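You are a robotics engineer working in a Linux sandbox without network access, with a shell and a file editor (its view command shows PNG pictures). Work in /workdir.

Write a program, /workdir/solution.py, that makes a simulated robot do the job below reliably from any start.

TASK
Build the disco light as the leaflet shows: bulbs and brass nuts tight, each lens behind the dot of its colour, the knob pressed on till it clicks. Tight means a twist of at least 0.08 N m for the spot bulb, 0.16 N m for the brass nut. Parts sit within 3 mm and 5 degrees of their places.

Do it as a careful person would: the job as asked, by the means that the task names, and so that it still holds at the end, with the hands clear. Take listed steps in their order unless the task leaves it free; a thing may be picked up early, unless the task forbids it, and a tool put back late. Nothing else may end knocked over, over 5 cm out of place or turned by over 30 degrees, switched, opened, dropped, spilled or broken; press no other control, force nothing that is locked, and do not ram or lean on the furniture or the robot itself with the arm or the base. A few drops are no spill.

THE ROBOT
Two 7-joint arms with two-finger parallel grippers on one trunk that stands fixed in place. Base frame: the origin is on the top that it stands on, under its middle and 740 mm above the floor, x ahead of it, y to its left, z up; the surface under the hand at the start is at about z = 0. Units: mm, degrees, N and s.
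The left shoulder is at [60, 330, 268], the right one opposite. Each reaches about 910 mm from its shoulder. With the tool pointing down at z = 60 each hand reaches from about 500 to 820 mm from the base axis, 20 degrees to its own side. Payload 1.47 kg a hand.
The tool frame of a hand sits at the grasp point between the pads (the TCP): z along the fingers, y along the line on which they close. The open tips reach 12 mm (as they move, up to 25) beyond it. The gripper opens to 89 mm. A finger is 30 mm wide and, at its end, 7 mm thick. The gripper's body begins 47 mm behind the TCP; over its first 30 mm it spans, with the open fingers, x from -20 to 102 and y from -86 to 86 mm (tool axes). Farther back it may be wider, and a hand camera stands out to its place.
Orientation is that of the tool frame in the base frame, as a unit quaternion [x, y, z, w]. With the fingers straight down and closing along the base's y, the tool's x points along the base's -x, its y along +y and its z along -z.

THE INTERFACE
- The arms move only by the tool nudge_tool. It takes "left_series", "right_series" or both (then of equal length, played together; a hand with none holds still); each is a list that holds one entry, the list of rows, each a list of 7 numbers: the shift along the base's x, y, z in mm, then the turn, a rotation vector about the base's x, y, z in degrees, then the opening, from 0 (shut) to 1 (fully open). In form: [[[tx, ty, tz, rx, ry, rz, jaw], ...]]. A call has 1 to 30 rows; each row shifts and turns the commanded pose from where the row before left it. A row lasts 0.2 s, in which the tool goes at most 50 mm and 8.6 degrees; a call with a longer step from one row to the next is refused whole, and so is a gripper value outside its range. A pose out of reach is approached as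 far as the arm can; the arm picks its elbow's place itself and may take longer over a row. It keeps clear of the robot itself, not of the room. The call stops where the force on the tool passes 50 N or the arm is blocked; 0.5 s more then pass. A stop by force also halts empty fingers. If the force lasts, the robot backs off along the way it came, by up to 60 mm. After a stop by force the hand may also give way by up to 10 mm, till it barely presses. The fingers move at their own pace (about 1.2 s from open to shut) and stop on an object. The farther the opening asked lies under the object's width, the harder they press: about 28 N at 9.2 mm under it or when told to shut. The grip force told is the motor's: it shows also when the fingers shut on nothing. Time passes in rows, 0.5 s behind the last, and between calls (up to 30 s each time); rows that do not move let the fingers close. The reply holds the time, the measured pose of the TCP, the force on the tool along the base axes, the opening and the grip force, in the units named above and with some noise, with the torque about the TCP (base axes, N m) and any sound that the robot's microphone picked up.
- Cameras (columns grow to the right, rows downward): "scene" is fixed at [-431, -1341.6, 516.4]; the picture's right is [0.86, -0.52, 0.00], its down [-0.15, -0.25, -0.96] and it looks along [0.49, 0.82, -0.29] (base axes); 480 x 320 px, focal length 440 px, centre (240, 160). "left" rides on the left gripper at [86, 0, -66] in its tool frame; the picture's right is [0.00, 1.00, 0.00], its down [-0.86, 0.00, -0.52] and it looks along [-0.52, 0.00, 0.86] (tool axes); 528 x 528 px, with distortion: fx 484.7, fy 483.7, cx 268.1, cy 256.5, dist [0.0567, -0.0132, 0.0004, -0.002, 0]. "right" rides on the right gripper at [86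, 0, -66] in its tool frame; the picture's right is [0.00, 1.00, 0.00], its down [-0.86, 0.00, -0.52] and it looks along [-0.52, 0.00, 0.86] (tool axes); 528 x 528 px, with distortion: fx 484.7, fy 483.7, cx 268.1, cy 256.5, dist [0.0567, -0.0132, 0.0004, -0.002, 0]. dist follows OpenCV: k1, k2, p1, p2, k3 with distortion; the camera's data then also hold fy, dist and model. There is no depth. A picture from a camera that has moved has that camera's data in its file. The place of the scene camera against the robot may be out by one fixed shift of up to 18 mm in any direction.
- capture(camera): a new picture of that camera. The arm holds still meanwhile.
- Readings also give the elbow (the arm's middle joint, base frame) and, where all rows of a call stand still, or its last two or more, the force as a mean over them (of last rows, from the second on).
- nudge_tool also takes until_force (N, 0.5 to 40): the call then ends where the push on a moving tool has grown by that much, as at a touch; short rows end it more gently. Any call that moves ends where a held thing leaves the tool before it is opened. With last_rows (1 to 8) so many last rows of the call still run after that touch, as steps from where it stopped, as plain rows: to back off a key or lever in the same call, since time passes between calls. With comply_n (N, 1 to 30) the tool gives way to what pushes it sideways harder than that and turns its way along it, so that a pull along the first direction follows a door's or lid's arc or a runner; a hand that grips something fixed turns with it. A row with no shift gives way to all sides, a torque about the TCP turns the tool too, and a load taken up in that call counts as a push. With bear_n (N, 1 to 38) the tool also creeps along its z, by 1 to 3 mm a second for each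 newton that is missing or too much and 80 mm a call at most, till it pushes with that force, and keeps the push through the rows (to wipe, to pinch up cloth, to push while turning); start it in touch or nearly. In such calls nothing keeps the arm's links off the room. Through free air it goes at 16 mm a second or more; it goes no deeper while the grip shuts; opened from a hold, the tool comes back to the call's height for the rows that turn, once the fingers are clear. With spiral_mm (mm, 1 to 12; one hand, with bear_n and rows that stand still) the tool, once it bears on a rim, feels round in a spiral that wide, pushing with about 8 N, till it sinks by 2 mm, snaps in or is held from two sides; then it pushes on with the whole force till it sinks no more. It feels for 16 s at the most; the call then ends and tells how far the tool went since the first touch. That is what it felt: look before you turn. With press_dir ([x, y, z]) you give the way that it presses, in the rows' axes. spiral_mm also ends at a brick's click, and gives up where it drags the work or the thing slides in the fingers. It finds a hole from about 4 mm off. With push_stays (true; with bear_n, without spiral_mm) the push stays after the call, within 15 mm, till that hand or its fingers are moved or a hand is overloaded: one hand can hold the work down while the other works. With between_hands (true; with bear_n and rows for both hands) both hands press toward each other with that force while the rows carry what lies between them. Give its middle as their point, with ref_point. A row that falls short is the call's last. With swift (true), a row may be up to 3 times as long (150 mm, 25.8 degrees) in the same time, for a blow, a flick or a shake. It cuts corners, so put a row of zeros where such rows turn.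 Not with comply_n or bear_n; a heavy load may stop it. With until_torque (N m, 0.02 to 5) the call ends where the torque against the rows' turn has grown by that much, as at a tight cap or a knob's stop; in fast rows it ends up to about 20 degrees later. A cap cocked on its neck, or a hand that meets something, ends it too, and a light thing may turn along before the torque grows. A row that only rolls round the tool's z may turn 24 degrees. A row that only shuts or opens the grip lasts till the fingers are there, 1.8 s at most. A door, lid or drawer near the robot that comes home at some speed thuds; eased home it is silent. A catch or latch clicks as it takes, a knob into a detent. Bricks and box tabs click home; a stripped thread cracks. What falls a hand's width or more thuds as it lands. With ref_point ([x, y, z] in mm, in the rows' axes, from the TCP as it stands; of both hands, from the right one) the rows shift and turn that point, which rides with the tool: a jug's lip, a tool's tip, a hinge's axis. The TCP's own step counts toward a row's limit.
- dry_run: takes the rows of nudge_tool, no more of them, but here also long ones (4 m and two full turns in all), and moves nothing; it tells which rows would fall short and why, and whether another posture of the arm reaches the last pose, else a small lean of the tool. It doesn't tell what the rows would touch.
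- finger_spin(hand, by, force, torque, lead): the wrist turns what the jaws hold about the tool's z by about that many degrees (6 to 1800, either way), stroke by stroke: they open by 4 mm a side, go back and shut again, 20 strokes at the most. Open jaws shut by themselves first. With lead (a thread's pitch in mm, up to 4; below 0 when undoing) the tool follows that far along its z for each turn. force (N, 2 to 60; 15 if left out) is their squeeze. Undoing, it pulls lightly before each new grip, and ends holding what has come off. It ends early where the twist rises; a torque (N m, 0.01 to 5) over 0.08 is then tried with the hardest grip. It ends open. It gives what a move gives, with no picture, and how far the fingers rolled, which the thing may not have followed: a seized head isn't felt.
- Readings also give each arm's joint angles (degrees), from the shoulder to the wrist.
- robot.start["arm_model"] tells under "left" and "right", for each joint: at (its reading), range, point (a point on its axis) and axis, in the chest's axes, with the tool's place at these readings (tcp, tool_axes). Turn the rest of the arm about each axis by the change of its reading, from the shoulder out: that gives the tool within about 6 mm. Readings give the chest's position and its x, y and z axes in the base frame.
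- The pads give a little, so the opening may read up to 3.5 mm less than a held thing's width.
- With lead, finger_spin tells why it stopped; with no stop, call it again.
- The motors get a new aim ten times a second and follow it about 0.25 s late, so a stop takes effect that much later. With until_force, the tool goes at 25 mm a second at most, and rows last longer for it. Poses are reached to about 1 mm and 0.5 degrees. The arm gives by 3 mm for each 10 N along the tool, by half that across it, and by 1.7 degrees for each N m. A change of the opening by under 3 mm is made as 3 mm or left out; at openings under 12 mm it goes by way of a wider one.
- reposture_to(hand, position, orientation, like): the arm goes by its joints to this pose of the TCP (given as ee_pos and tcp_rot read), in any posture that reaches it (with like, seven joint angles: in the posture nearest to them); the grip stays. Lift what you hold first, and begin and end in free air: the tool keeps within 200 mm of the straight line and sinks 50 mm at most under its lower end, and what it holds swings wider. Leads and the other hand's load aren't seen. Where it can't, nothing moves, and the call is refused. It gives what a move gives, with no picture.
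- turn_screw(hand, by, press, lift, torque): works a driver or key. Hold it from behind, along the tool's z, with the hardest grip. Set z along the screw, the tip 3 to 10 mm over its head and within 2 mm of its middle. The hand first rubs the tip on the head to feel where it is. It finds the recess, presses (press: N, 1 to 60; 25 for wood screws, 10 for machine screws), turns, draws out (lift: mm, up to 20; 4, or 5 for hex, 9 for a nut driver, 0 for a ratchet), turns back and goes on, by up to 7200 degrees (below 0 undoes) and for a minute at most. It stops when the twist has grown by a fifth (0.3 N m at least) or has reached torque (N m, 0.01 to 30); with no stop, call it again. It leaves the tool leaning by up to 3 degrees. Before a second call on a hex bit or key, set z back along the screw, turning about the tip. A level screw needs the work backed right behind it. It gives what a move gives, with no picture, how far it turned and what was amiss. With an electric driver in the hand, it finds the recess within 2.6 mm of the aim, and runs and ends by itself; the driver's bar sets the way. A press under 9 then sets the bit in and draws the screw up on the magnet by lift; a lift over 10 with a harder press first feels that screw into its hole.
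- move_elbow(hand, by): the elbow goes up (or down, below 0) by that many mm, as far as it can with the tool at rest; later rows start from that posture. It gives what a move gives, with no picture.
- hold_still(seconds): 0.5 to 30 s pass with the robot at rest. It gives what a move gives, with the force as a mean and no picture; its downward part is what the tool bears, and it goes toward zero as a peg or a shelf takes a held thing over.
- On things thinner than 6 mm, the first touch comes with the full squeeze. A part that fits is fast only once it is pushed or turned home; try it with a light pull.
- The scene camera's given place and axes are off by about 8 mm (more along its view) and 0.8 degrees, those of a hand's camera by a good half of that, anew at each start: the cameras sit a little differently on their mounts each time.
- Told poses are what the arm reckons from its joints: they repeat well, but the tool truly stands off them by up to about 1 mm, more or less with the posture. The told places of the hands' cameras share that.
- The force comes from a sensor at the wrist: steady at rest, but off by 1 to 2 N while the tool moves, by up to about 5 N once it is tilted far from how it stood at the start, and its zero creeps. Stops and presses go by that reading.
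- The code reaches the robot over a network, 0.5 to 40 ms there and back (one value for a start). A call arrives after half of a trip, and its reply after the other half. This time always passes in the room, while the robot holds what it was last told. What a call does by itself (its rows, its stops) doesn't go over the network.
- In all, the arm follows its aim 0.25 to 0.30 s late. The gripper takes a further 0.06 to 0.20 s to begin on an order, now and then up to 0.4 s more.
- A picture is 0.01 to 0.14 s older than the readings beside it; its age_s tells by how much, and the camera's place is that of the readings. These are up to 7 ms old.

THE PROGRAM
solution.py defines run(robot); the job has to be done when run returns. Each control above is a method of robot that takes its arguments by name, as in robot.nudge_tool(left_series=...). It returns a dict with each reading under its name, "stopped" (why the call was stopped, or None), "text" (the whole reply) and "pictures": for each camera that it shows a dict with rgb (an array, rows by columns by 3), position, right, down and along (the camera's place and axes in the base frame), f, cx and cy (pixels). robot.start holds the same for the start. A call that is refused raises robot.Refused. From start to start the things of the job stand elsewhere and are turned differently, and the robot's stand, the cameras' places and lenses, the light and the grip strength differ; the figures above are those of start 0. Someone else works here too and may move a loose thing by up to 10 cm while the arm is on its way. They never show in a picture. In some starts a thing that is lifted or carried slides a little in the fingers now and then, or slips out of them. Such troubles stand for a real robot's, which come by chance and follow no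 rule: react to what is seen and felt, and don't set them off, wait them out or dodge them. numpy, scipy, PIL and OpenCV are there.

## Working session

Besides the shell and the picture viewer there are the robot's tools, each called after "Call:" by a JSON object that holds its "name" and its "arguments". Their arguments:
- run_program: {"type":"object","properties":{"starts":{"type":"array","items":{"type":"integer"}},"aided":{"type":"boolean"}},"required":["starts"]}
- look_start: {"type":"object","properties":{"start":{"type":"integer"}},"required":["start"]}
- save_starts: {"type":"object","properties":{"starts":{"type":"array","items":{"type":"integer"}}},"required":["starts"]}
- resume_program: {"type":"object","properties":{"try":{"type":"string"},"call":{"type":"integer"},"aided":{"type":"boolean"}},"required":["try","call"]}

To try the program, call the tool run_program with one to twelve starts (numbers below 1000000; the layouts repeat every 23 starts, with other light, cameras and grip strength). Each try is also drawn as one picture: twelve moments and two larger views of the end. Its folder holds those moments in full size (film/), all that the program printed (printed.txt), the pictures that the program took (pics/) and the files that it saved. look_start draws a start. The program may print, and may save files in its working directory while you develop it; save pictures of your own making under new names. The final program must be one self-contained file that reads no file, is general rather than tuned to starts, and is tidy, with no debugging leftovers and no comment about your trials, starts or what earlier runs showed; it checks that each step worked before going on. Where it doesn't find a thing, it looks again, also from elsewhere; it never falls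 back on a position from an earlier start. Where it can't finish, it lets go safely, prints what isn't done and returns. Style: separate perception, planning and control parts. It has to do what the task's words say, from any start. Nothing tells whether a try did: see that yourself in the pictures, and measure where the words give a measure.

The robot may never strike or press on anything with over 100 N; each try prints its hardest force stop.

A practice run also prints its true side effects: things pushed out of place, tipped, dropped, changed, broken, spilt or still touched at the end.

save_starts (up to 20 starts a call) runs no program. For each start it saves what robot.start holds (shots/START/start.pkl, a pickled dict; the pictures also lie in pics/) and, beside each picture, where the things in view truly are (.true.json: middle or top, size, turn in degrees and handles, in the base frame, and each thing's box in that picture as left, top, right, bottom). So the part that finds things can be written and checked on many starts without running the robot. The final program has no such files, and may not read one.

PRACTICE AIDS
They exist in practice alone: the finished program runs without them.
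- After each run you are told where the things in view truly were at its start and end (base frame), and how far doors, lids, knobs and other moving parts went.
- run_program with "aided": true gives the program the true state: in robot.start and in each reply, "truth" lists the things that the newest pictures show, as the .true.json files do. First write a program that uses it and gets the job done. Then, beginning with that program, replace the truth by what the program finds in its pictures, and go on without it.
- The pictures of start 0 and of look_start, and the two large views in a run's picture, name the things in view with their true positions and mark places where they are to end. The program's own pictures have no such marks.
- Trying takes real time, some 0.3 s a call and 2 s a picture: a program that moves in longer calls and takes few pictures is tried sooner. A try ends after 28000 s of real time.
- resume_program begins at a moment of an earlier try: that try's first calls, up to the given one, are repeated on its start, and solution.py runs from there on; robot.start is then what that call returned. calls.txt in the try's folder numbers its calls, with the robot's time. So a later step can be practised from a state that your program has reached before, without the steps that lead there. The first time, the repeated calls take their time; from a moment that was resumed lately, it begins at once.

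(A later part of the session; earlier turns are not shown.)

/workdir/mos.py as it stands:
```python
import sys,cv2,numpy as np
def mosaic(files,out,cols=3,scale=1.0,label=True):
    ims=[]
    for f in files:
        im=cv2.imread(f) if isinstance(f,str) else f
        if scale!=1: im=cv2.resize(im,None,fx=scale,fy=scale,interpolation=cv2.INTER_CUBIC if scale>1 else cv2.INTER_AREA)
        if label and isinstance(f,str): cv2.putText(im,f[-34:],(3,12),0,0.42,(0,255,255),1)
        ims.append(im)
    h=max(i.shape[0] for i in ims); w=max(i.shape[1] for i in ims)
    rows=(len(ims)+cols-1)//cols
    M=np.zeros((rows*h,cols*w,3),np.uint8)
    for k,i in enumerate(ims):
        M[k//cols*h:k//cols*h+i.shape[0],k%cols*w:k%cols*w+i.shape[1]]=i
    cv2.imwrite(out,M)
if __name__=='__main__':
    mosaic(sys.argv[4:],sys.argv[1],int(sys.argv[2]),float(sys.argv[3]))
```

```bash
cd /workdir; cat src/e_control.py src/f_job.py
```

```text
# ======================================================================================
# Control
# ======================================================================================


class Arm:
    """Moves one arm and its fingers, and keeps what the robot last told of them."""

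    def __init__(self, robot, hand):
        self.robot, self.hand = robot, hand
        self.reply = robot.start
        self.kinematics = Kinematics(robot.start['arm_model'][hand], np.array(robot.start['chest position']))
        self.aim = self.pose
        self.opening = FULL_OPENING
        self.sounds = ''

    def reading(self, name):
        return self.reply[f'{self.hand}_{name}']

    @property
    def pose(self):
        return Pose(self.reading('ee_pos'), Rotation.from_quat(self.reading('tcp_rot')).as_matrix())

    @property
    def joints(self):
        return np.array(self.reading('joint angles'), float)

    @property
    def width(self):
        return float(self.reading('gripper_width'))

    def _take(self, reply, aim=None):
        """Keep a reply. Rows count from the commanded pose, which the readings only scatter round."""
        self.reply = reply
        self.sounds += str(reply.get('heard') or '')
        if aim is None or reply['stopped'] or np.linalg.norm(aim.place - self.pose.place) > 6:
            self.aim = self.pose
        else:
            self.aim = between(aim, self.pose, 0.3)
        return not reply['stopped']

    def _rows(self, rows, aim, **options):
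        series = [[[*map(float, row), self.opening / FULL_OPENING] for row in rows]]
        return self._take(self.robot.nudge_tool(**{f'{self.hand}_series': series}, **options), aim)

    def move(self, target, step=30.0, **options):
        """Go straight to the target; False if something stopped the tool on the way."""
        start = self.aim
        whole = np.r_[target.place - start.place, turn_vector(target.axes @ start.axes.T)]
        if np.abs(whole).max() < 0.25:
            return True
        count = int(max(np.linalg.norm(whole[:3]) / step, np.linalg.norm(whole[3:]) / 7)) + 1
        for done in range(0, count, 30):
            rows = min(30, count - done)
            if not self._rows([whole / count] * rows, between(start, target, (done + rows) / count), **options):
                return False
        return True

    def feel(self, target, force, step=3.0):
        """Go toward the target until the push has grown by force; True at a touch."""
        return not self.move(target, step, until_force=force)

    def grip(self, opening):
        self.opening = float(np.clip(opening, 0, FULL_OPENING))
        self._rows([np.zeros(6)], self.aim)

    def press(self, force):
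        self._rows([np.zeros(6)] * 15, None, bear_n=force, press_dir=[0, 0, -1])

    def seek_hole(self):
        """Press down what the fingers hold and feel round with it till it sinks."""
        self._rows([np.zeros(6)] * 5, None, bear_n=10, spiral_mm=3, press_dir=[0, 0, -1])

    def swing(self, goal, joints):
        """Go by the joints, in short legs; False if the robot refuses or is stopped."""
        postures = np.linspace(self.joints, joints, int(abs(joints[0] - self.joints[0]) / 50) + 2)[1:]
        for pose, posture in zip([*map(self.kinematics.tool_pose, postures[:-1]), goal], postures):
            try:
                reply = self.robot.reposture_to(
                    hand=self.hand, position=pose.place.tolist(), like=posture.tolist(),
                    orientation=Rotation.from_matrix(pose.axes).as_quat().tolist())
            except self.robot.Refused:
                return False
            if not self._take(reply, pose):
                return False
        return True

    def spin(self, degrees, torque, pitch):
        """Screw what stands between the fingers; gives how far they rolled and whether it came tight."""
        self._take(self.robot.finger_spin(hand=self.hand, by=degrees, force=15, torque=torque, lead=pitch))
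        self.opening = self.width
        return self.reply.get('fingers rolled', 0), 'rose to the torque' in str(self.reply['stopped'])

    def picture(self):
        return self.robot.capture(camera=self.hand)['pictures'][self.hand]


# ======================================================================================
# The job
# ======================================================================================

SQUEEZE = 11.0  # how far under a part's width the fingers are sent
TOUCH = 5.0


class Setback(Exception):
    """A step did not work out."""


def need(success, trouble):
    if not success:
        raise Setback(trouble)


class Builder:
    """Does the leaflet's steps with the right arm; the left one only gets out of the way."""

    def __init__(self, robot):
        self.arm, self.left_arm = Arm(robot, 'right'), Arm(robot, 'left')
        self.camera, self.bench = Camera(), Bench()
        self.seats = []
        self.held = None  # the part in the fingers, with its pose in the tool's frame

    # ---- Getting about and looking ----

    def travel(self, goal):
        arm = self.arm
        way = route(arm.kinematics, arm.aim, arm.joints, goal, tool_points(arm.width, self.held), obstacles(self.bench))
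        need(way, 'there is no clear way')
        need(arm.move(way[0][0]) and all(arm.swing(*stage) for stage in way[1:]) and arm.move(goal),
             'the arm was stopped on its way')

    def look(self):
        return View(self.arm.picture(), self.arm.pose.place, self.arm.width, self.camera)

    def look_from(self, poses):
        views = []
        for pose in poses:
            self.travel(pose)
            views.append(self.look())
        return views

    def make_room(self):
        for arm in (self.arm, self.left_arm):
            need(arm.move(Pose((*arm.aim.place[:2], ABOVE_ALL), arm.aim.axes)), 'a hand could not rise')
        need(self.left_arm.swing(LEFT_PARKED, self.left_arm.kinematics.posture(LEFT_PARKED)),
             'the left arm could not draw in')

    def get_to_know_the_bench(self):
        bench = self.bench
        views = self.look_from(survey_poses())
        self.camera.learn_colour(views)
        need(bench.find_bare_case(views), 'the case is not to be seen')
        views += self.look_from(calibration_poses(bench.case))
        bench.case, support = calibrate(self.camera, views, BARE_CASE, bench.case)
        need(support > SURE, 'the case does not look as it should')
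        need(bench.find_leaflet(views), 'the leaflet is not to be seen')
        self.seats = seats_in_order(bench.dot_colours(views))
        missing = bench.take_stock(views, [seat.kind for seat in self.seats])
        need(not missing, 'not found: ' + ', '.join(kind.name for kind in missing))

    # ---- Fetching a part ----

    def plan(self, seat):
        grasp = choose_grasp(self.bench, self.arm.kinematics, self.arm.aim, self.arm.joints, seat)
        need(grasp, f'the {seat.kind.name} cannot be reached')
        return grasp

    def look_for(self, part):
        """Find a part that is not where it was: from above, then from all round."""
        bench, spot = self.bench, part.pose.place
        views = self.look_from(look_round(spot))
        if not bench.find_again(views, part, 160):
            need(bench.find_again(self.look_from(survey_poses(7)), part, 2 * SPAN), f'the {part.kind.name} is gone')

    def pick(self, grasp):
        """Take the part; False if it had been moved or the fingers missed it."""
        arm, bench, part, kind = self.arm, self.bench, grasp.part, grasp.part.kind
        rise = pick_rise(kind)
        arm.grip(kind.width + 2 * FINGER_GAP)
        self.travel(backed(grasp.at_part().raised(rise), HOVER))
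        if not bench.track_part([self.look()], part):
            return False
        need(arm.move(grasp.at_part().raised(rise)), 'the hand was stopped')
        taken = bench.track_part([self.look()], part) and not arm.feel(grasp.at_part(), TOUCH, step=5)
        if taken:
            arm.grip(kind.width - SQUEEZE)
            taken = abs(arm.width - kind.width) < 3
        if taken:
            place = (arm.pose.inverse() * part.pose).place * (1, 0, 1)
            self.held = Part(kind, Pose(place, grasp.frame.axes.T))
            bench.loose.remove(part)
            self.look()
        else:
            arm.grip(kind.width + 2 * FINGER_GAP)
        self.withdraw(rise)
        return taken

    def withdraw(self, rise):
        above = self.arm.aim.raised(rise)
        need(self.arm.move(above) and self.arm.move(backed(above, HOVER)), 'the hand was stopped')

    # ---- Fitting it ----

    def put_on(self, seat, grasp):
        arm, bench, kind = self.arm, self.bench, seat.kind

        def tool_at(height):
            return grasp.at_seat(bench.case, seat, self.held).raised(height - kind.seated)

        clear = kind.entry + 8
        self.travel(backed(tool_at(clear), HOVER))
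        views = [self.look()]
        need(arm.move(tool_at(clear)), 'the hand was stopped')
        views.append(self.look())
        bench.track_case(views[1:], [(arm.pose * self.held.pose)(piece) for piece in kind.shape.pieces])
        for _ in range(3):
            arm.move(tool_at(kind.entry + 3))
            arm.feel(tool_at(kind.seated - 4), TOUCH, step=2)
            if (arm.pose * self.held.pose).place[2] > kind.seated + kind.slack:
                arm.seek_hole()
            if (arm.pose * self.held.pose).place[2] < kind.seated + kind.slack:
                return
            arm.move(arm.aim.raised(kind.entry + 3 - (arm.pose * self.held.pose).place[2]))
        raise Setback(f'the {kind.name} does not go on')

    def let_go(self, seat):
        self.arm.grip(seat.kind.width + 2 * FINGER_GAP)
        self.held = None
        self.look()
        self.withdraw(place_rise(seat.kind))

    def press_knob(self, seat, grasp):
        arm = self.arm
        top = self.bench.case * seat.pose(KNOB.seated) * spun(grasp.place_turn) * press_frame(KNOB, grasp.lean)
        arm.grip(0)
        arm.move(top.raised(8))
        arm.feel(top.raised(-8), TOUCH, step=2)
        for force in (20, 30):
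            if 'snap' not in arm.sounds:
                arm.press(force)
        self.withdraw(20)
        need('snap' in arm.sounds, 'the knob did not click')

    def screw_down(self, seat):
        arm, kind = self.arm, seat.kind
        rolled, due = 0.0, 360 * (kind.seated - kind.home) / kind.pitch
        for _ in range(4):
            more, tight = arm.spin(1800, kind.torque, kind.pitch)
            rolled += more
            if tight:
                break
        self.held = None
        self.withdraw(pick_rise(kind))
        need(tight and rolled > 0.7 * due, f'the {kind.name} did not come tight')

    def fit_part(self, seat):
        arm, bench, kind = self.arm, self.bench, seat.kind
        for _ in range(4):
            grasp = self.plan(seat)
            if self.pick(grasp):
                break
            self.look_for(grasp.part)
        need(self.held, f'the {kind.name} could not be taken')
        self.look()
        self.put_on(seat, grasp)
        if kind is not BULB or grasp.lean:
            self.let_go(seat)
            if kind.torque:
                start = screwing_pose(bench, arm.kinematics, seat)
                need(start, f'the {kind.name} cannot be turned')
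                above = (bench.case * start).raised(pick_rise(kind))
                self.travel(backed(above, HOVER))
                arm.move(above)
                self.look()
                need(not arm.feel(bench.case * start, TOUCH, step=5), 'the fingers met something')
        if kind.torque:
            self.screw_down(seat)
        if kind is KNOB:
            self.press_knob(seat, grasp)
        bench.fitted[seat] = seat.pose(kind.home)
        self.look()

    def build(self):
        self.make_room()
        self.get_to_know_the_bench()
        for seat in self.seats:
            self.fit_part(seat)
        self.travel(RIGHT_PARKED)


def run(robot):
    try:
        Builder(robot).build()
    except Setback as setback:
        print('Not done:', setback)
```

```bash
cd /workdir; cat src/c_see.py
```

```text
# ======================================================================================
# Perception
# ======================================================================================


class Camera:
    """What is learnt about one hand camera: how it sits on the hand and how it shows the bench."""

    def __init__(self):
        self.mount = CAMERA_MOUNT
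        self.bench_colour = None
        self.calibrated = False

    def learn_colour(self, views):
        pixels = np.vstack([view.rgb[::6, ::6].reshape(-1, 3) for view in views])
        red, green, blue = pixels.T
        bluish = pixels[(blue > 1.2 * red) & (blue > green) & (blue < 2.5 * red) & (blue > 40)]
        brightness = bluish.sum(axis=1)
        self.bench_colour = np.median(bluish[brightness >= np.median(brightness)], axis=0)


GREY = np.array([1.15, 1.0, 0.85])  # a colourless thing, as a multiple of the bench's colour


def ramp(value, low, high):
    return np.clip((value - low) / (high - low), 0, 1)


class View:
    """One picture of a hand camera, with the pose of the tool when it was taken."""

    def __init__(self, picture, tool_place, opening, camera):
        told = np.column_stack([picture['right'], picture['down'], picture['along']])
        self.tool = Pose(tool_place, Rotation.from_matrix(told).as_matrix() @ CAMERA_MOUNT.axes.T)
        self.camera, self.opening = camera, opening
        self.rgb = np.asarray(picture['rgb'], np.float32)
        self.focal = np.array([picture['f'], picture.get('fy', picture['f'])])
        self.centre = np.array([picture['cx'], picture['cy']])
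        self.distortion = list(picture.get('dist', np.zeros(5)))

    @property
    def eye(self):
        return self.tool * self.camera.mount

    def project(self, points):
        seen = self.eye.inverse()(points)
        depth = np.maximum(seen[..., 2], 5.0)
        x, y = seen[..., 0] / depth, seen[..., 1] / depth
        k1, k2, p1, p2, k3 = self.distortion
        square = np.minimum(x * x + y * y, 1.0)
        gain = 1 + square * (k1 + square * (k2 + square * k3))
        bent = np.stack([x * gain + 2 * p1 * x * y + p2 * (square + 2 * x * x),
                         y * gain + 2 * p2 * x * y + p1 * (square + 2 * y * y)], axis=-1)
        return bent * self.focal + self.centre

    def cover(self, pieces, grow=0):
        """Mask of the pixels that these convex pieces (base frame) fill."""
        mask = np.zeros(self.rgb.shape[:2], np.uint8)
        for piece in pieces:
            spots = np.clip(self.project(piece), -5000, 5000).astype(np.float32)
            cv2.fillConvexPoly(mask, np.round(cv2.convexHull(spots) * 8).astype(np.int32), 1, shift=3)
        size = np.ones((2 * abs(grow) + 1,) * 2, np.uint8)
        return (cv2.dilate if grow > 0 else cv2.erode)(mask, size)

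    def clear(self, hiding=()):
        """Mask of the pixels that neither the fingers nor the hiding pieces cover."""
        fingers = [self.tool(piece) for piece in finger_pieces(self.opening)]
        mask = 1 - self.cover(fingers + list(hiding), grow=4)
        mask[:3] = mask[-3:] = mask[:, :3] = mask[:, -3:] = 0
        return mask

    @cached_property
    def slopes(self):
        """Products of the colour gradients: xx, xy and yy."""
        smooth = cv2.GaussianBlur(self.rgb, (0, 0), 0.9)
        across, down = np.gradient(smooth, axis=1), np.gradient(smooth, axis=0)
        return np.dstack([(a * b).sum(axis=2) for a, b in ((across, across), (across, down), (down, down))])

    @cached_property
    def faintest_edge(self):
        """The least change of colour per pixel that stands out from the picture's grain."""
        return max(2.0, 2.8 * float(np.sqrt(np.median(self.slopes[::3, ::3, 0]))))

    def edge_strength(self, spots, normals):
        """Colour change per pixel along the normals (n, 2) at the spots (n, m, 2)."""
        xx, xy, yy = np.moveaxis(sample(self.slopes, spots), -1, 0)
        x, y = normals[:, :1], normals[:, 1:]
        return np.sqrt(np.maximum(xx * x * x + 2 * xy * x * y + yy * y * y, 0))

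    def tint(self, name):
        """How much each pixel looks like that colour, judged against the colour of the bench."""
        colour = cv2.GaussianBlur(self.rgb, (0, 0), 0.7) / self.camera.bench_colour.astype(np.float32)
        total = colour.sum(axis=2)
        red, green, blue = np.moveaxis((colour + 0.06) / (total[..., None] + 0.18), -1, 0)
        tints = {
            'red': lambda: ramp(red - green, 0.28, 0.42),
            'green': lambda: ramp(green - np.maximum(red, blue), 0.04, 0.16),
            'blue': lambda: ramp(blue - red, 0.12, 0.24),
            'yellow': lambda: ramp(green - blue, 0.10, 0.18) * ramp(red, 0.36, 0.42),
            'white': lambda: ramp(total, 2.8, 4.4) * ramp(blue, 0.17, 0.22) * ramp(red - blue, 0.02, 0.06),
            'paper': lambda: ramp(total, 0.8, 1.6) * ramp(red - blue, 0.04, 0.09),
            'bright': lambda: ramp(total, 0.0, 4.0),
            'vivid': lambda: ramp(np.ptp(colour / GREY, axis=2), 0.2, 0.5)}
        return tints[name]().astype(np.float32)


def sample(image, spots):
    return cv2.remap(image, spots.astype(np.float32), None, cv2.INTER_LINEAR, borderValue=0)


# ---- Rough places: patterns in the view from above ----

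CELL = 2.0


def top_view(views, tint, height, centre, reach, hiding=()):
    """A tint as it lies in a level plane, averaged over the views, and where any of them sees it."""
    steps = np.arange(-round(reach / CELL), round(reach / CELL) + 1) * CELL
    x, y = np.meshgrid(centre[0] + steps, centre[1] + steps)
    plane = np.dstack([x, y, np.full_like(x, height)])
    total, count = np.zeros((2, *x.shape), np.float32)
    for view in views:
        spots = view.project(plane)
        seen = sample(view.clear(hiding).astype(np.float32), spots)
        total += seen * sample(view.tint(tint), spots)
        count += seen
    return plane, total / np.maximum(count, 1e-3), np.minimum(count, 1)


def search(views, pattern, centre, reach, hiding=(), most=8):
    """Poses within reach of the centre at which the pattern shows, the clearest first."""
    plane, tint, seen = top_view(views, pattern.tint, pattern.height, centre, reach + pattern.size, hiding)
    steps = np.arange(-round(pattern.size / CELL), round(pattern.size / CELL) + 1) * CELL
    offsets = np.dstack(np.meshgrid(steps, steps))

    def mean(region):
        kernel = (region / region.sum()).astype(np.float32)
        filtered = [cv2.filter2D(image, -1, kernel, borderType=cv2.BORDER_CONSTANT) for image in (tint * seen, seen)]
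        return filtered[0] / np.maximum(filtered[1], 0.7)

    best, best_yaw = np.zeros((2, *tint.shape), np.float32)
    for yaw in pattern.yaws:
        x, y = np.moveaxis(offsets @ yawed(yaw)[:2, :2], -1, 0)
        score = mean(pattern.inside(x, y)) - mean(pattern.around(x, y))
        best_yaw[score > best] = yaw
        best = np.maximum(best, score)
    peaks = (best == cv2.dilate(best, np.ones((15, 15)))) & (best > pattern.least)
    peaks &= np.linalg.norm(plane[..., :2] - centre[:2], axis=2) < reach
    order = np.argsort(-best[peaks])[:most]
    return [(float(score), Pose((*place[:2], pattern.floor), yawed(yaw)))
            for score, place, yaw in zip(best[peaks][order], plane[peaks][order], best_yaw[peaks][order])]


# ---- Exact places: a model's edges laid on the picture's ----


def outline(view, piece, pose):
    """Points (own frame) along the silhouette of a convex piece, and its normals in the picture."""
    spots = view.project(pose(piece))
    order = cv2.convexHull(spots.astype(np.float32), returnPoints=False)[:, 0]
    order = np.r_[order, order[0]]
    sides = np.diff(spots[order], axis=0)
    lengths = np.linalg.norm(sides, axis=1) + 1e-9
    ends = np.r_[0, np.cumsum(lengths)]
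    along = np.linspace(0, ends[-1], int(np.clip(ends[-1] / 3, 12, 160)), endpoint=False)
    side = np.searchsorted(ends, along, side='right') - 1
    points = np.column_stack([np.interp(along, ends, column) for column in piece[order].T])
    return points, sides[side][:, ::-1] * (1, -1) / lengths[side][:, None]


class Edges:
    """The edges of a shape that one view should show, and where they are found in it."""

    def __init__(self, view, shape, pose, hiding=()):
        self.view = view
        clear = view.clear(hiding)
        fill = view.cover([pose(piece) for piece in shape.pieces], grow=-2) if len(shape.pieces) > 1 else 0
        points, normals = [], []
        for pieces, mask in ((shape.pieces, clear * (1 - fill)), (shape.marks, clear)):
            for piece in pieces:
                rim, across = outline(view, piece, pose)
                shown = sample(mask.astype(np.float32), view.project(pose(rim))[None])[0] > 0.5
                points.append(rim[shown])
                normals.append(across[shown])
        self.points, self.normals = np.vstack(points), np.vstack(normals)
        self.spots = view.project(pose(self.points))
        self.found = self.spots
        self.weight = np.zeros(len(self.points))

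    def best_shift(self, reach):
        """The shift in the picture that lays most of the outline on edges."""
        steps = np.arange(-reach, reach + 1.0)
        shifts = np.dstack(np.meshgrid(steps, steps)).reshape(-1, 2)
        strength = self.view.edge_strength(self.spots[:, None] + shifts, self.normals)
        return shifts[np.argmax((strength / (strength + 4 * self.view.faintest_edge)).sum(axis=0))]

    def match(self, window, reach=0):
        """Find the nearest clear edge across each point, within window pixels."""
        spots = self.spots + (self.best_shift(reach) if reach else 0)
        steps = np.arange(-np.ceil(window) - 1, np.ceil(window) + 2)
        strength = self.view.edge_strength(spots[:, None] + steps[:, None] * self.normals[:, None], self.normals)
        before, here, after = strength[:, :-2], strength[:, 1:-1], strength[:, 2:]
        crest = (here >= before) & (here > after) & (here > self.view.faintest_edge)
        pick = np.argmax(crest * np.sqrt(here) / (1 + (steps[1:-1] / window) ** 2), axis=1)
        before, here, after, crest = (a[np.arange(len(pick)), pick] for a in (before, here, after, crest))
        offset = steps[1:-1][pick] + 0.5 * (after - before) / np.maximum(2 * here - before - after, 1e-6)
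        self.found = spots + (crest * offset)[:, None] * self.normals
        self.weight = crest * here / (here + 2 * self.view.faintest_edge)
        return self

    def misses(self, pose):
        return ((self.view.project(pose(self.points)) - self.found) * self.normals).sum(axis=1)

    def hits(self, pose):
        pixels_per_mm = self.view.focal[0] / np.linalg.norm(pose(self.points) - self.view.eye.place, axis=1)
        return int(((np.abs(self.misses(pose)) < np.maximum(1.2, 0.5 * pixels_per_mm)) & (self.weight > 0)).sum())


def shown_edges(views, shape, pose, hiding=()):
    edges = [Edges(view, shape, pose, hiding) for view in views]
    return [each for each in edges if len(each.points) >= 10]


def solve(misses, count):
    return least_squares(misses, np.zeros(count), loss='cauchy', f_scale=0.5, xtol=1e-4, ftol=1e-4).x


def fit(views, shape, pose, free, hiding=(), reach=5, settle=True):
    """The pose near this one that suits the pictures best, and the share of its edges that show."""
    spread = np.eye(6)[list(free)]
    support = 0.0
    for window, shift in ((4.0, reach), (2.5, 0), (2.0, 0)) if settle else ((4.0, reach), (2.0, reach)):
        edges = [each.match(window, shift) for each in shown_edges(views, shape, pose, hiding)]
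        if not edges:
            return pose, 0.0

        def misses(change):
            moved = pose.changed(change @ spread)
            return np.concatenate([each.misses(moved) * each.weight for each in edges] + [0.05 * change])

        pose = pose.changed(solve(misses, len(free)) @ spread)
        hits = sum(each.hits(pose) if settle else np.count_nonzero(each.weight) for each in edges)
        support = hits / sum(len(each.points) for each in edges)
    return pose, support


def calibrate(camera, views, shape, pose, hiding=()):
    """Learn how the camera sits on the hand from views of the case; gives the case's pose."""
    spread = np.eye(6)[list(ON_BENCH_TURNING)]
    for window, shift in ((5.0, 20), (4.0, 6), (2.5, 0), (2.0, 0)):
        edges = [each.match(window, shift) for each in shown_edges(views, shape, pose, hiding)]

        mount, start = camera.mount, pose

        def adjust(change):
            camera.mount = mount.changed(change[:6])
            return start.changed(change[6:] @ spread)

        def misses(change):
            moved = adjust(change)
            return np.concatenate([each.misses(moved) * each.weight for each in edges] + [0.05 * change])

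        pose = adjust(solve(misses, 9))
    return pose, sum(each.hits(pose) for each in edges) / max(sum(len(each.points) for each in edges), 1)


def colour_at(views, points):
    """Mean colour at the points over the views that show them all, as a multiple of the bench's."""
    colours = []
    for view in views:
        spots = view.project(points)[None]
        if sample(view.clear(), spots).all():
            colours.append(sample(view.rgb, spots)[0].mean(axis=0) / view.camera.bench_colour)
    return np.mean(colours, axis=0) if colours else np.ones(3)


# ---- What stands where ----

MIDDLE, SPAN = np.array([320.0, -230.0, 0.0]), 580.0  # of the stretch of bench that the hands reach
SURE = 0.55  # share of its edges that a thing has to show


class Bench:
    """What is known of the things on the bench, and how pictures add to it."""

    def __init__(self):
        self.case = None
        self.leaflet = None
        self.loose = []
        self.fitted = {}  # the pose of the part on each seat, in the case's frame
        self.bulb_holes = []

    def fitted_parts(self):
        return [Part(seat.kind, self.case * pose) for seat, pose in self.fitted.items()]

    def hiding(self, but=None):
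        """Pieces of the things that may hide a loose part."""
        parts = [part for part in self.loose + self.fitted_parts() if part is not but]
        return [self.case(piece) for piece in (CASE_BOX, *POSTS)] + [p for part in parts for p in part.pieces()]

    def find_bare_case(self, views):
        rows = search(views, SOCKETS_PATTERN, MIDDLE, SPAN, most=3)
        fits = [fit(views, BARE_CASE, row * Pose((0, 0, 0), yawed(side)) * Pose((0, -LAMP_Y, 0)),
                    ON_BENCH_TURNING, reach=16, settle=False) for _, row in rows for side in (0, 180)]
        pose, support = max(fits, key=lambda each: each[1], default=(None, 0))
        if support > SURE:
            self.case = pose
        return support > SURE

    def dot_colours(self, views):
        colours = [colour_at(views, self.case(ring(4, CASE_TOP, 8, (x, DOT_Y)))) / GREY for x in LAMP_X]
        order = max(itertools.permutations(range(3)),
                    key=lambda order: sum(colour[i] for colour, i in zip(colours, order)))
        return [LENS_COLOURS[i] for i in order]

    def track_case(self, views, held=()):
        """Lay the case's marks on the pictures again; False if they are not where they were."""
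        marks = Shape([], DOTS + SOCKETS + STUDS)
        hiding = list(held) + [piece for part in self.fitted_parts() for piece in part.pieces()]
        pose, support = fit(views, marks, self.case, ON_BENCH_TURNING, hiding)
        if support > SURE:
            self.case = pose
        return support

    def find_leaflet(self, views):
        behind = self.case((0, 200, 0))
        for _, pose in search(views, LEAFLET_PATTERN, behind, 260):
            if pose.inverse()(self.case.place)[1] < -60:
                self.leaflet = pose
                return True
        return False

    def is_clear_spot(self, place):
        """False within the case or the leaflet, whose sockets and drawings look like parts."""
        in_case = (np.abs(self.case.inverse()(place)[:2]) < (155, 65)).all()
        x, y, _ = self.leaflet.inverse()(place)
        return not in_case and not (abs(x) < 210 and y > 0)

    def sightings(self, views, kind, centre, reach, but=None):
        """Poses at which the views show a part of this kind, the surest first."""
        found = []
        for score, rough in search(views, kind.pattern, centre, reach):
            if not self.is_clear_spot(rough.place):
                continue
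            pose, support = fit(views, kind.standing, rough, kind.free, self.hiding(but))
            if kind in (KNOB, NUT):
                middle, top = (colour_at(views, pose(ring(radius, kind.size[2], 8))).sum() for radius in (1, 7))
                support *= (middle < 0.8 * top) == (kind is NUT)
            if support > SURE:
                found.append((score * support, pose))
        return [pose for _, pose in sorted(found, key=lambda each: -each[0])]

    def take_stock(self, views, kinds):
        """Look for one loose part for each of the kinds; gives the kinds that were not found."""
        self.loose, missing = [], []
        for kind in dict.fromkeys(kinds):
            poses = self.sightings(views, kind, MIDDLE, SPAN)[:kinds.count(kind)]
            self.loose += [Part(kind, pose) for pose in poses]
            missing += [kind] * (kinds.count(kind) - len(poses))
        self.bulb_holes = self.bulb_holes or [part.pose.place for part in self.loose if part.kind is BULB]
        return missing

    def track_part(self, views, part):
        """Lay the part's edges on the pictures again; False if it is not where it was."""
        pose, support = fit(views, part.kind.standing, part.pose, part.kind.free, self.hiding(but=part), reach=8)
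        if support > SURE:
            part.pose = pose
        return support > SURE

    def find_again(self, views, part, reach):
        """Look for a part that has gone from its place; False if it is not within reach of it."""
        others = [other.pose.place for other in self.loose if other.kind is part.kind and other is not part]
        for pose in self.sightings(views, part.kind, part.pose.place, reach, but=part):
            if all(flat_distance(pose.place, other) > 15 for other in others):
                part.pose = pose
                return True
        return False
```

```bash
cd /workdir; cat src/d_kin.py; cat dev_log.py dev.py
```

```text
# ======================================================================================
# Planning
# ======================================================================================


class Kinematics:
    """One arm's joints, from the robot's own arm model. Postures keep the elbow on top."""

    JOINT_MARGIN = np.array([10, 25, 10, 0.8, 10, 10, 12])
    STRAIGHTEST_ELBOW = 28.0

    def __init__(self, model, chest):
        self.reading = np.array(model['at'], float)
        self.range = np.array(model['range'], float)
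        self.points = np.array(model['point'], float) + chest
        self.axes = np.array(model['axis'], float)
        self.axes /= np.linalg.norm(self.axes, axis=1, keepdims=True)
        self.tool = Pose(np.array(model['tcp']) + chest,
                         Rotation.from_matrix(np.array(model['tool_axes']).T).as_matrix())

    def chain(self, joints):
        """The tool's pose, and a point and the direction of each joint axis."""
        moved, points, axes = Pose(np.zeros(3)), [], []
        for point, axis, angle in zip(self.points, self.axes, joints - self.reading):
            points.append(moved(point))
            axes.append(moved.axes @ axis)
            about = turn(axis * angle)
            moved = moved * Pose(point - about @ point, about)
        return moved * self.tool, np.array(points), np.array(axes)

    def tool_pose(self, joints):
        return self.chain(joints)[0]

    def posture(self, pose):
        """Joint angles that reach the pose with room to spare, or None."""
        swing = bearing(pose([0, 0, -245]) - self.points[0]) * np.sign(self.axes[0, 2])
        joints = np.array([swing, -10, 0, 125, 0, 70, 0], float)
        wrong = self.tool_pose(joints).axes.T @ pose.axes
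        roll = np.degrees(np.arctan2(wrong[1, 0] - wrong[0, 1], wrong[0, 0] + wrong[1, 1]))
        joints[6] = roll * np.sign(self.axes[6] @ self.tool.axes[:, 2])
        for _ in range(30):
            tool, points, axes = self.chain(joints)
            error = np.r_[(pose.place - tool.place) / 300, np.radians(turn_vector(pose.axes @ tool.axes.T))]
            jacobian = np.r_[np.cross(axes, tool.place - points).T / 300, axes.T]
            inverse = jacobian.T @ np.linalg.inv(jacobian @ jacobian.T + 1e-4 * np.eye(6))
            untwist = -np.radians(joints) * (0, 0, 0.7, 0, 0.2, 0, 0)
            step = np.degrees(inverse @ (error - jacobian @ untwist) + untwist)
            joints += step * min(1.0, 25 / max(np.abs(step).max(), 1e-9))
            if np.abs(step).max() < 0.1:
                break
        joints[6] = wrapped(joints[6])
        inside = np.minimum(joints - self.range[:, 0], self.range[:, 1] - joints) > self.JOINT_MARGIN
        if np.abs(error).max() < 3e-3 and inside.all() and joints[3] > self.STRAIGHTEST_ELBOW:
            return joints
        return None


# ---- Where to look from ----

ABOVE_ALL = 400.0  # a height at which the hands pass over everything on the bench
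LEFT_PARKED = Pose(LEFT_COLUMN + yawed(10) @ (180, 0, 430), tool_axes(190))
RIGHT_PARKED = Pose(COLUMN + yawed(-85) @ (330, 0, ABOVE_ALL), tool_axes(95))


def camera_pose(target, distance, heading, steepness):
    """Tool pose whose camera looks at target along heading, that steeply downward."""
    axes = tool_axes(heading, 58.92 - steepness)
    eye = np.asarray(target, float) - distance * axes @ CAMERA_MOUNT.axes[:, 2]
    return Pose(eye - axes @ CAMERA_MOUNT.place, axes)


def survey_poses(shift=0):
    """Poses whose pictures together cover the bench within reach."""
    near = [(swing + shift, 250, 500, 72) for swing in (-85, -50, -15, 20, 55, 90)]
    far = [(swing + shift, 520, 500, 86) for swing in (65, 35, 5, -25, -55)]
    return [camera_pose(COLUMN + yawed(swing) @ (radius, 0, 0), distance, swing + 180, steepness)
            for swing, radius, distance, steepness in near + far]


def over(spot, height, roll=0):
    """Fingers down over the spot, or as near to it as the arm comfortably gets."""
    swing = bearing(spot - COLUMN)
    radius = np.clip(flat_distance(spot, COLUMN), 250, 570)
    return Pose(COLUMN + yawed(swing) @ (radius, 0, height), tool_axes(swing + 180 + roll))


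def look_round(spot):
    """Poses whose pictures show the bench round the spot."""
    swing, radius = bearing(spot - COLUMN), np.clip(flat_distance(spot, COLUMN), 250, 520)
    steepness = np.interp(radius, (250, 520), (72, 86))
    return [camera_pose(COLUMN + yawed(each) @ (radius, 0, 0), 500, each + 180, steepness)
            for each in np.clip((swing - 10, swing + 10), -95, np.interp(radius, (250, 520), (90, 65)))]


def calibration_poses(case):
    return ([over(case((along, 0, 0)), 320, roll) for along, roll in ((-80, -110), (80, 0), (-40, 110))]
            + [over(case.place, 215, roll) for roll in (120, 40, -40, -120)])


# ---- Keeping clear ----

@dataclass
class Solid:
    """A box with these half sizes, widened by a radius round its z: an obstacle."""
    pose: Pose
    half: tuple
    radius: float = 0.0

    def distance(self, points):
        x, y, cap = (np.abs((points - self.pose.place) @ self.pose.axes) - self.half).T
        side = np.hypot(np.maximum(x, 0), np.maximum(y, 0)) + np.minimum(np.maximum(x, y), 0) - self.radius
        return np.hypot(np.maximum(side, 0), np.maximum(cap, 0)) + np.minimum(np.maximum(side, cap), 0)


def pillar(place, radius, top, bottom=-50.0):
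    return Solid(Pose((*place[:2], (top + bottom) / 2)), (0, 0, (top - bottom) / 2), radius)


BENCH_AND_ROBOT = [
    Solid(Pose((0, 0, -100)), (2000, 2000, 100)),
    pillar((0, 0), 50, 80), Solid(Pose((-30, 0, 90)), (96, 29, 12)),
    Solid(Pose((-22, 0, 100), turn((0, -13, 0))) * Pose((0, 0, 350)), (24, 17, 350), 12),
    pillar(COLUMN, 62, 330, 160),
    Solid(Pose(LEFT_COLUMN + 400 * UP, yawed(LEFT_PARKED.yaw)), (0, 62, 200), 75),
    pillar(LEFT_PARKED.place, 115, 700, LEFT_PARKED.place[2] - 25),
    *(pillar(column, radius, top) for column in (COLUMN, LEFT_COLUMN) for radius, top in ((48, 160), (65, 14)))]


def part_solids(part):
    solids = []
    for piece in part.kind.shape.pieces:
        middle, half = (piece.max(axis=0) + piece.min(axis=0)) / 2, np.ptp(piece, axis=0) / 2
        radius = half[0] * (part.kind is not PLATE)
        solids.append(Solid(part.pose * Pose(middle), half - (radius, radius, 0), radius))
    return solids


def obstacles(bench, but=None):
    """Everything that the working hand has to keep clear of."""
    solids = BENCH_AND_ROBOT + [pillar(hole, 36, 26) for hole in bench.bulb_holes]
    if bench.leaflet:
        solids.append(Solid(bench.leaflet * Pose((0, 0, 0), turn((-27, 0, 0))) * Pose((0, 48, 150)), (214, 52, 152)))
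    if bench.case:
        solids.append(Solid(bench.case, (155, 65, CASE_TOP)))
        solids += [pillar(bench.case((x, LAMP_Y, 0)), 23, 64) for x in LAMP_X]
        solids += [pillar(bench.case((x, LAMP_Y, 0)), radius, top)
                   for x in POST_X for radius, top in ((6, 129), (3, 147))]
        solids += [solid for part in bench.loose + bench.fitted_parts() if part is not but
                   for solid in part_solids(part)]
    return solids


def surface(pieces, spacing):
    """Points about that far apart on the faces of convex pieces."""
    points = []
    for piece in pieces:
        for a, b, c in piece[ConvexHull(piece).simplices]:
            count = int(max(np.linalg.norm([a - b, b - c, c - a], axis=1)) / spacing) + 1
            u, v = np.dstack(np.meshgrid(*[np.linspace(0, 1, count + 1)] * 2)).reshape(-1, 2).T
            points.append((a + np.outer(u, b - a) + np.outer(v, c - a))[u + v < 1.001])
    points = np.vstack(points)
    _, kept = np.unique(np.round(points / spacing), axis=0, return_index=True)
    return np.vstack([points[kept], *(piece for piece in pieces if len(piece) <= 12)])


@lru_cache(maxsize=None)
def hand_surface(opening):
    return np.vstack([surface(finger_pieces(opening), 6), surface(BODY_PIECES, 14)])


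@lru_cache(maxsize=None)
def part_surface(kind):
    return surface(kind.shape.pieces, 8)


def tool_points(opening, held=None):
    """The surface of the hand and of the part that it holds, in the tool's frame."""
    hand = hand_surface(round(opening))
    return np.vstack([hand, held.pose(part_surface(held.kind))]) if held else hand


def clearances(solids, points, poses):
    """How near the points of the tool come to each solid over these poses."""
    placed = np.vstack([pose(points) for pose in poses])
    return np.array([solid.distance(placed).min() for solid in solids])


def backed(pose, distance):
    return pose.changed((0, 0, -distance, 0, 0, 0))


def detours(start, goal):
    """Poses high over the bench by way of which the hand may get round something."""
    swings = [bearing(end.place - COLUMN) for end in (start, goal)]
    rolls = [wrapped(end.yaw - swing) for end, swing in zip((start, goal), swings)] + [-80, 80]
    for height, radius, share, roll in itertools.product((280, ABOVE_ALL), (210, 300), (0.5, 0.9, 0.1), rolls):
        swing = swings[0] + share * (swings[1] - swings[0])
        yield Pose(COLUMN + yawed(swing) @ (radius, 0, height), tool_axes(swing + 180 + roll))


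def route(kinematics, start, joints, goal, points, solids):
    """The lowest clear way by the joints, from behind start to behind goal: pairs of pose and posture."""
    room = np.minimum(25, np.minimum(*(clearances(solids, points, [end]) for end in (start, goal))) - 3)

    def is_free(*poses):
        return (clearances(solids, points, poses) > room).all()

    def is_open(first, last):
        postures = np.linspace(first[1], last[1], int(np.abs(last[1] - first[1]).max() / 3) + 4)[1:-1]
        return is_free(*map(kinematics.tool_pose, postures))

    def stages(poses):
        return [(pose, posture) for pose in poses if (posture := kinematics.posture(pose)) is not None]

    def behind(end):
        return stages(itertools.takewhile(is_free, (backed(end, rise) for rise in range(40, 241, 40))))

    firsts, lasts = [(start, joints)] + behind(start), stages([goal]) + behind(goal)
    for i, j in sorted(np.ndindex(len(firsts), len(lasts)), key=lambda pair: sum(pair) + max(pair)):
        if is_open(firsts[i], lasts[j]):
            return [firsts[i], lasts[j]]
    for via in stages(filter(is_free, detours(start, goal))):
        first, last = (next((end for end in ends if is_open(end, via)), None) for ends in (firsts, lasts))
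        if first and last:
            return [first, via, last]
    return None


# ---- Grasps ----

FINGER_GAP = 7.0  # between an open finger and the part
HOVER = 85.0  # how far back the hand looks and travels
SPIN_START, SPIN_STROKE = -80.0, 170.0  # the wrist's angles while it screws


def grip_frame(kind, lean=0.0, offset=0.0):
    """The tool in the frame of the part that it holds. A leaning hand grips with its pads' low corners."""
    along = np.clip(0.6 * lean, -11, 11)
    axes = tool_axes(0, lean)
    height = kind.grip + (15 - abs(along)) * abs(np.sin(np.radians(lean)))
    return Pose((offset, 0, height) - axes @ (along, 0, tip_depth(kind.width)), axes)


def press_frame(kind, lean):
    """The tool in the frame of a part on whose top its shut finger tips stand."""
    axes = tool_axes(0, lean)
    return Pose(kind.size[2] * UP - axes @ (14 * np.sign(lean), 0, tip_depth(0)), axes)


def spun(angle):
    return Pose((0, 0, 0), yawed(angle))


@dataclass
class Grasp:
    """A way to bring a part to a seat. The turns are those of the grip round the part's axis."""
    part: Part
    lean: float
    frame: Pose
    pick_turn: float
    place_turn: float
    cost: float

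    def at_part(self):
        return self.part.pose * spun(self.pick_turn) * self.frame

    def at_seat(self, case, seat, held):
        return case * seat.pose(seat.kind.seated) * spun(self.place_turn) * held.pose.inverse()


def pick_rise(kind):
    """How far the hand goes straight down onto a part, and straight up with it."""
    return max(kind.size[2] - kind.grip + 8, 30)


def place_rise(kind):
    return kind.entry - kind.seated + 8


def station_cost(kinematics, solids, kind, low, rise, screwing=False):
    """How awkward it is to come down to this pose of the tool; None if it cannot be done."""
    poses = [low, low.raised(rise), backed(low.raised(rise), HOVER)]
    if screwing:
        poses += [low.changed((0, 0, kind.seated - kind.home, 0, 0, roll)) for roll in np.linspace(0, SPIN_STROKE, 8)]
    postures = []
    for pose in poses[:4] + poses[4:][-1:]:
        postures.append(kinematics.posture(pose))
        if postures[-1] is None:
            return None
    if screwing and postures[0][6] > 0:
        return None
    opening = kind.width + 2 * (9.0 if screwing else FINGER_GAP)
    near = [solid for solid in solids if solid.distance(low.place[None])[0] < 300]
    room = clearances(near, hand_surface(opening), poses)
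    if room.min() < 1.0:
        return None
    wrist = abs(postures[0][6] - SPIN_START * screwing)
    folded = max(max(posture[3] for posture in postures) - 175, 0)
    return float((np.maximum(14 - room, 0) ** 2).sum() / 10 + (wrist / 50) ** 2 + folded ** 2)


def best_turns(kinematics, solids, kind, pose, frame, rise, screwing=False):
    """(cost, turn) for the turns at which the hand can hold a part that stands at the pose."""
    costs = [(station_cost(kinematics, solids, kind, pose * spun(angle) * frame, rise, screwing), angle)
             for angle in kind.turns]
    return sorted(each for each in costs if each[0] is not None)


def grasps(bench, kinematics, seat):
    """Ways to bring a loose part to the seat, the easiest first."""
    kind, found = seat.kind, []
    for lean, offset in itertools.product(kind.leans, kind.offsets):
        base = (0.4 * abs(lean) + 20 * (kind is BULB and lean != 0)) + 0.2 * abs(offset)
        if found and base > min(grasp.cost for grasp in found):
            continue
        frame = grip_frame(kind, lean, offset)
        places = best_turns(kinematics, obstacles(bench), kind, bench.case * seat.pose(kind.seated),
                            frame, place_rise(kind), screwing=kind is BULB and not lean)
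        for part in [part for part in bench.loose if part.kind is kind and places]:
            picks = best_turns(kinematics, obstacles(bench, but=part), kind, part.pose, frame, pick_rise(kind))
            found += [Grasp(part, lean, frame, pick, place, base + pick_cost + place_cost)
                      for pick_cost, pick in picks[:3] for place_cost, place in places[:2]]
    return sorted(found, key=lambda grasp: grasp.cost)


def choose_grasp(bench, kinematics, start, joints, seat):
    """The easiest grasp that has clear ways to the part and on to the seat, or None."""
    kind = seat.kind
    for grasp in grasps(bench, kinematics, seat)[:12]:
        held = Part(kind, grasp.frame.inverse())
        over_part = backed(grasp.at_part().raised(pick_rise(kind)), HOVER)
        over_seat = backed(grasp.at_seat(bench.case, seat, held).raised(place_rise(kind)), HOVER)
        if (route(kinematics, start, joints, over_part, tool_points(kind.width + 2 * FINGER_GAP), obstacles(bench))
                and route(kinematics, over_part, kinematics.posture(over_part), over_seat,
                          tool_points(kind.width, held), obstacles(bench, but=grasp.part))):
            return grasp
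    return None


def screwing_pose(bench, kinematics, seat):
    """The tool's pose, in the case's frame, in which it begins to screw down the part on this seat."""
    kind, frame = seat.kind, grip_frame(seat.kind)
    turns = best_turns(kinematics, obstacles(bench), kind, bench.case * seat.pose(kind.seated), frame,
                       pick_rise(kind), screwing=True)
    return seat.pose(kind.seated) * spun(turns[0][1]) * frame if turns else None


# ---- dev logging ----
import pickle, time, traceback, sys
np.set_printoptions(precision=2,suppress=True,linewidth=200)
LOG=[]; CALLS=[]; BUILDER=[None]
TRUE_NAME={'knob':'speed knob','bulb':'spot bulb','barrel':'lamp barrel','nut':'brass nut'}
def _stack():
    return '>'.join(f.name for f in traceback.extract_stack() if f.filename==__file__ and f.name not in('_fit_part','fit_part','_init','need','run','_run','build','_stack','call','_rows','_look','<genexpr>','<listcomp>','picture'))
class Spy:
    def __init__(s,r): s.r=r; s.start=r.start; s.Refused=r.Refused; s.n=0; s.truth=None
    def __getattr__(s,name):
        def call(**kw):
            try: rep=getattr(s.r,name)(**kw)
            except s.r.Refused as e:
                s.n+=1; CALLS.append(f'{s.n} {name} {_stack()} REFUSED {e} {kw}'); print(CALLS[-1][:400]); raise
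            s.n+=1
            if name=='capture':
                s.truth=rep.get('truth'); CALLS.append(f'{s.n} capture {_stack()}')
            else:
                h='left' if kw.get('hand')=='left' or 'left_series' in kw else 'right'
                ex={k:v for k,v in rep.items() if k in('heard','fingers rolled','strokes')}
                CALLS.append(f"{s.n} t={rep['t']} {name[:5]} {_stack()} p={rep[h+'_ee_pos']} F={rep[h+'_ft_force']} w={rep[h+'_gripper_width']} g={rep[h+'_grasp_force']} q={np.round(rep[h+'_joint angles']).astype(int).tolist()} {ex or ''} {rep['stopped'] or ''}")
                if (rep['stopped'] and 'changed by as much' not in rep['stopped'] and 'rose to the torque' not in rep['stopped'] and 'it sank and bears' not in rep['stopped']) or (rep.get('heard') and rep.get('heard')!='snap'): print('!',CALLS[-1])
            return rep
        return call
_look0=Builder.look
def _look(self):
    v=_look0(self); b=self.bench; BUILDER[0]=self
    P=lambda p: None if p is None else (p.place,p.axes)
    v.n=self.arm.robot.n
    LOG.append(dict(n=v.n,tag=_stack(),p=self.arm.pose.place,R=self.arm.pose.axes,w=self.arm.width,truth=self.arm.robot.truth,mount=P(self.camera.mount),colour=self.camera.bench_colour,
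        holes=b.bulb_holes,case=P(b.case),leaflet=P(b.leaflet),held=self.held and (self.held.kind.name,P(self.held.pose)),loose=[(p.kind.name,P(p.pose)) for p in b.loose],fitted=[(s.kind.name,s.x,s.y,P(p)) for s,p in b.fitted.items()]))
    return v
Builder.look=_look
_fit0=Builder.fit_part
def _fit_part(self,seat):
    print(f'-- {seat.kind.name} x={seat.x} call {self.arm.robot.n} t={self.arm.reply["t"]} cpu={time.process_time():.0f}')
    return _fit0(self,seat)
Builder.fit_part=_fit_part
_plan0=Builder.plan
def _plan(self,seat):
    g=_plan0(self,seat); print(f'   plan {g.part.pose.place[:2]} lean {g.lean} cost {g.cost:.0f}'); return g
Builder.plan=_plan
_init0=Setback.__init__
def _init(self,*a):
    _init0(self,*a); print('   SETBACK',a,_stack(),'call',BUILDER[0] and BUILDER[0].arm.robot.n)
Setback.__init__=_init
_run=run
def run(robot):
    try: _run(Spy(robot))
    finally:
        pickle.dump(LOG,open('log.pkl','wb')); open('spy.txt','w').write('\n'.join(CALLS)+'\n')
import glob,pickle,time,sys,json,os
for _f in sorted(glob.glob('/workdir/src/*.py')): exec(compile(open(_f).read(),_f,'exec'))
from mos import mosaic
np.set_printoptions(precision=2,suppress=True,linewidth=190)
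KINDS={k.name:k for k in (KNOB,BULB,BARREL,PLATE,NUT,*LENSES.values())}
TRUE={'speed knob':KNOB,'brass nut':NUT,'spot bulb':BULB,'lamp barrel':BARREL,'front plate':PLATE,**{c+' lens':LENSES[c] for c in LENS_COLOURS}}
def PP(p): return None if p is None else Pose(*p)
def bench_of(l):
    b=Bench(); b.case=PP(l['case']); b.leaflet=PP(l['leaflet']); b.loose=[Part(KINDS[n],PP(p)) for n,p in l['loose']]
    b.fitted={Seat(KINDS[n],x,y):PP(p) for n,x,y,p in l['fitted']}; b.bulb_holes=l.get('holes') or [p.pose.place for p in b.loose if p.kind is BULB]
    return b
def loadrun(path,fresh=False):
    """views of a logged run; each has .n .tag .truth .log"""
    path=path if os.path.exists(path) else 'runs/'+path
    log=pickle.load(open(path+'/log.pkl','rb')); cam=Camera(); V=[]
    files=[f for f in sorted(glob.glob(path+'/pics/*_right.png'),key=lambda f:int(os.path.basename(f).split('_')[0])) if not os.path.basename(f).startswith('000')]
    files=files[len(files)-len(log):]
    for l,f in zip(log,files):
        pic=json.load(open(f[:-3]+'json')); pic['rgb']=cv2.imread(f)[...,::-1]
        v=View(pic,l['p'],l['w'],cam); v.n=l['n']; v.tag=l['tag']; v.truth=l.get('truth') or []; v.log=l; v.file=f; V.append(v)
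        v.held=l['held'] and Part(KINDS[l['held'][0]],PP(l['held'][1]))
    if not fresh: cam.mount=PP(log[-1]['mount']); cam.bench_colour=log[-1]['colour']
    if cam.bench_colour is None: cam.learn_colour(V[:11])
    return V,cam
def kin(s):
    st=pickle.load(open(f'shots/{s%23}/start.pkl','rb')); return Kinematics(st['arm_model']['right'],np.array(st['chest position']))
def overlay(v,shape,pose,hiding=(),scale=3,pad=14,size=None,gamma=0.7,text=''):
    e=Edges(v,shape,pose,hiding)
    if len(e.points)<3: return np.zeros((50,50,3),'u1')
    e.match(2.0)
    lo=np.maximum(e.spots.min(0)-pad,0).astype(int); hi=np.minimum(e.spots.max(0)+pad,528).astype(int)
    if size: scale=size/max(hi-lo)
    im=(255*(v.rgb[lo[1]:hi[1],lo[0]:hi[0],::-1]/255)**gamma).astype('u1'); im=cv2.resize(im,None,fx=scale,fy=scale,interpolation=cv2.INTER_CUBIC)
    ok=(np.abs(e.misses(pose))<1.2)&(e.weight>0)
    for s,o in zip(e.spots,ok): cv2.circle(im,tuple(np.round((s-lo+0.5)*scale-0.5).astype(int).tolist()),1,(255,0,255) if o else (0,255,255),-1)
    cv2.putText(im,text or str(getattr(v,'n','')),(2,12),0,0.45,(255,255,255),1)
    return im
def show(views,out='v/a.png',cols=3,scale=0.8,gamma=0.8):
    ims=[]
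    for v in views:
        im=cv2.resize((255*(v.rgb[...,::-1]/255)**gamma).astype('u1'),None,fx=scale,fy=scale,interpolation=cv2.INTER_AREA)
        cv2.putText(im,f"{v.n} {v.tag[-30:]}",(2,12),0,0.42,(0,255,255),1); ims.append(im)
    mosaic(ims,out,cols,1)
```

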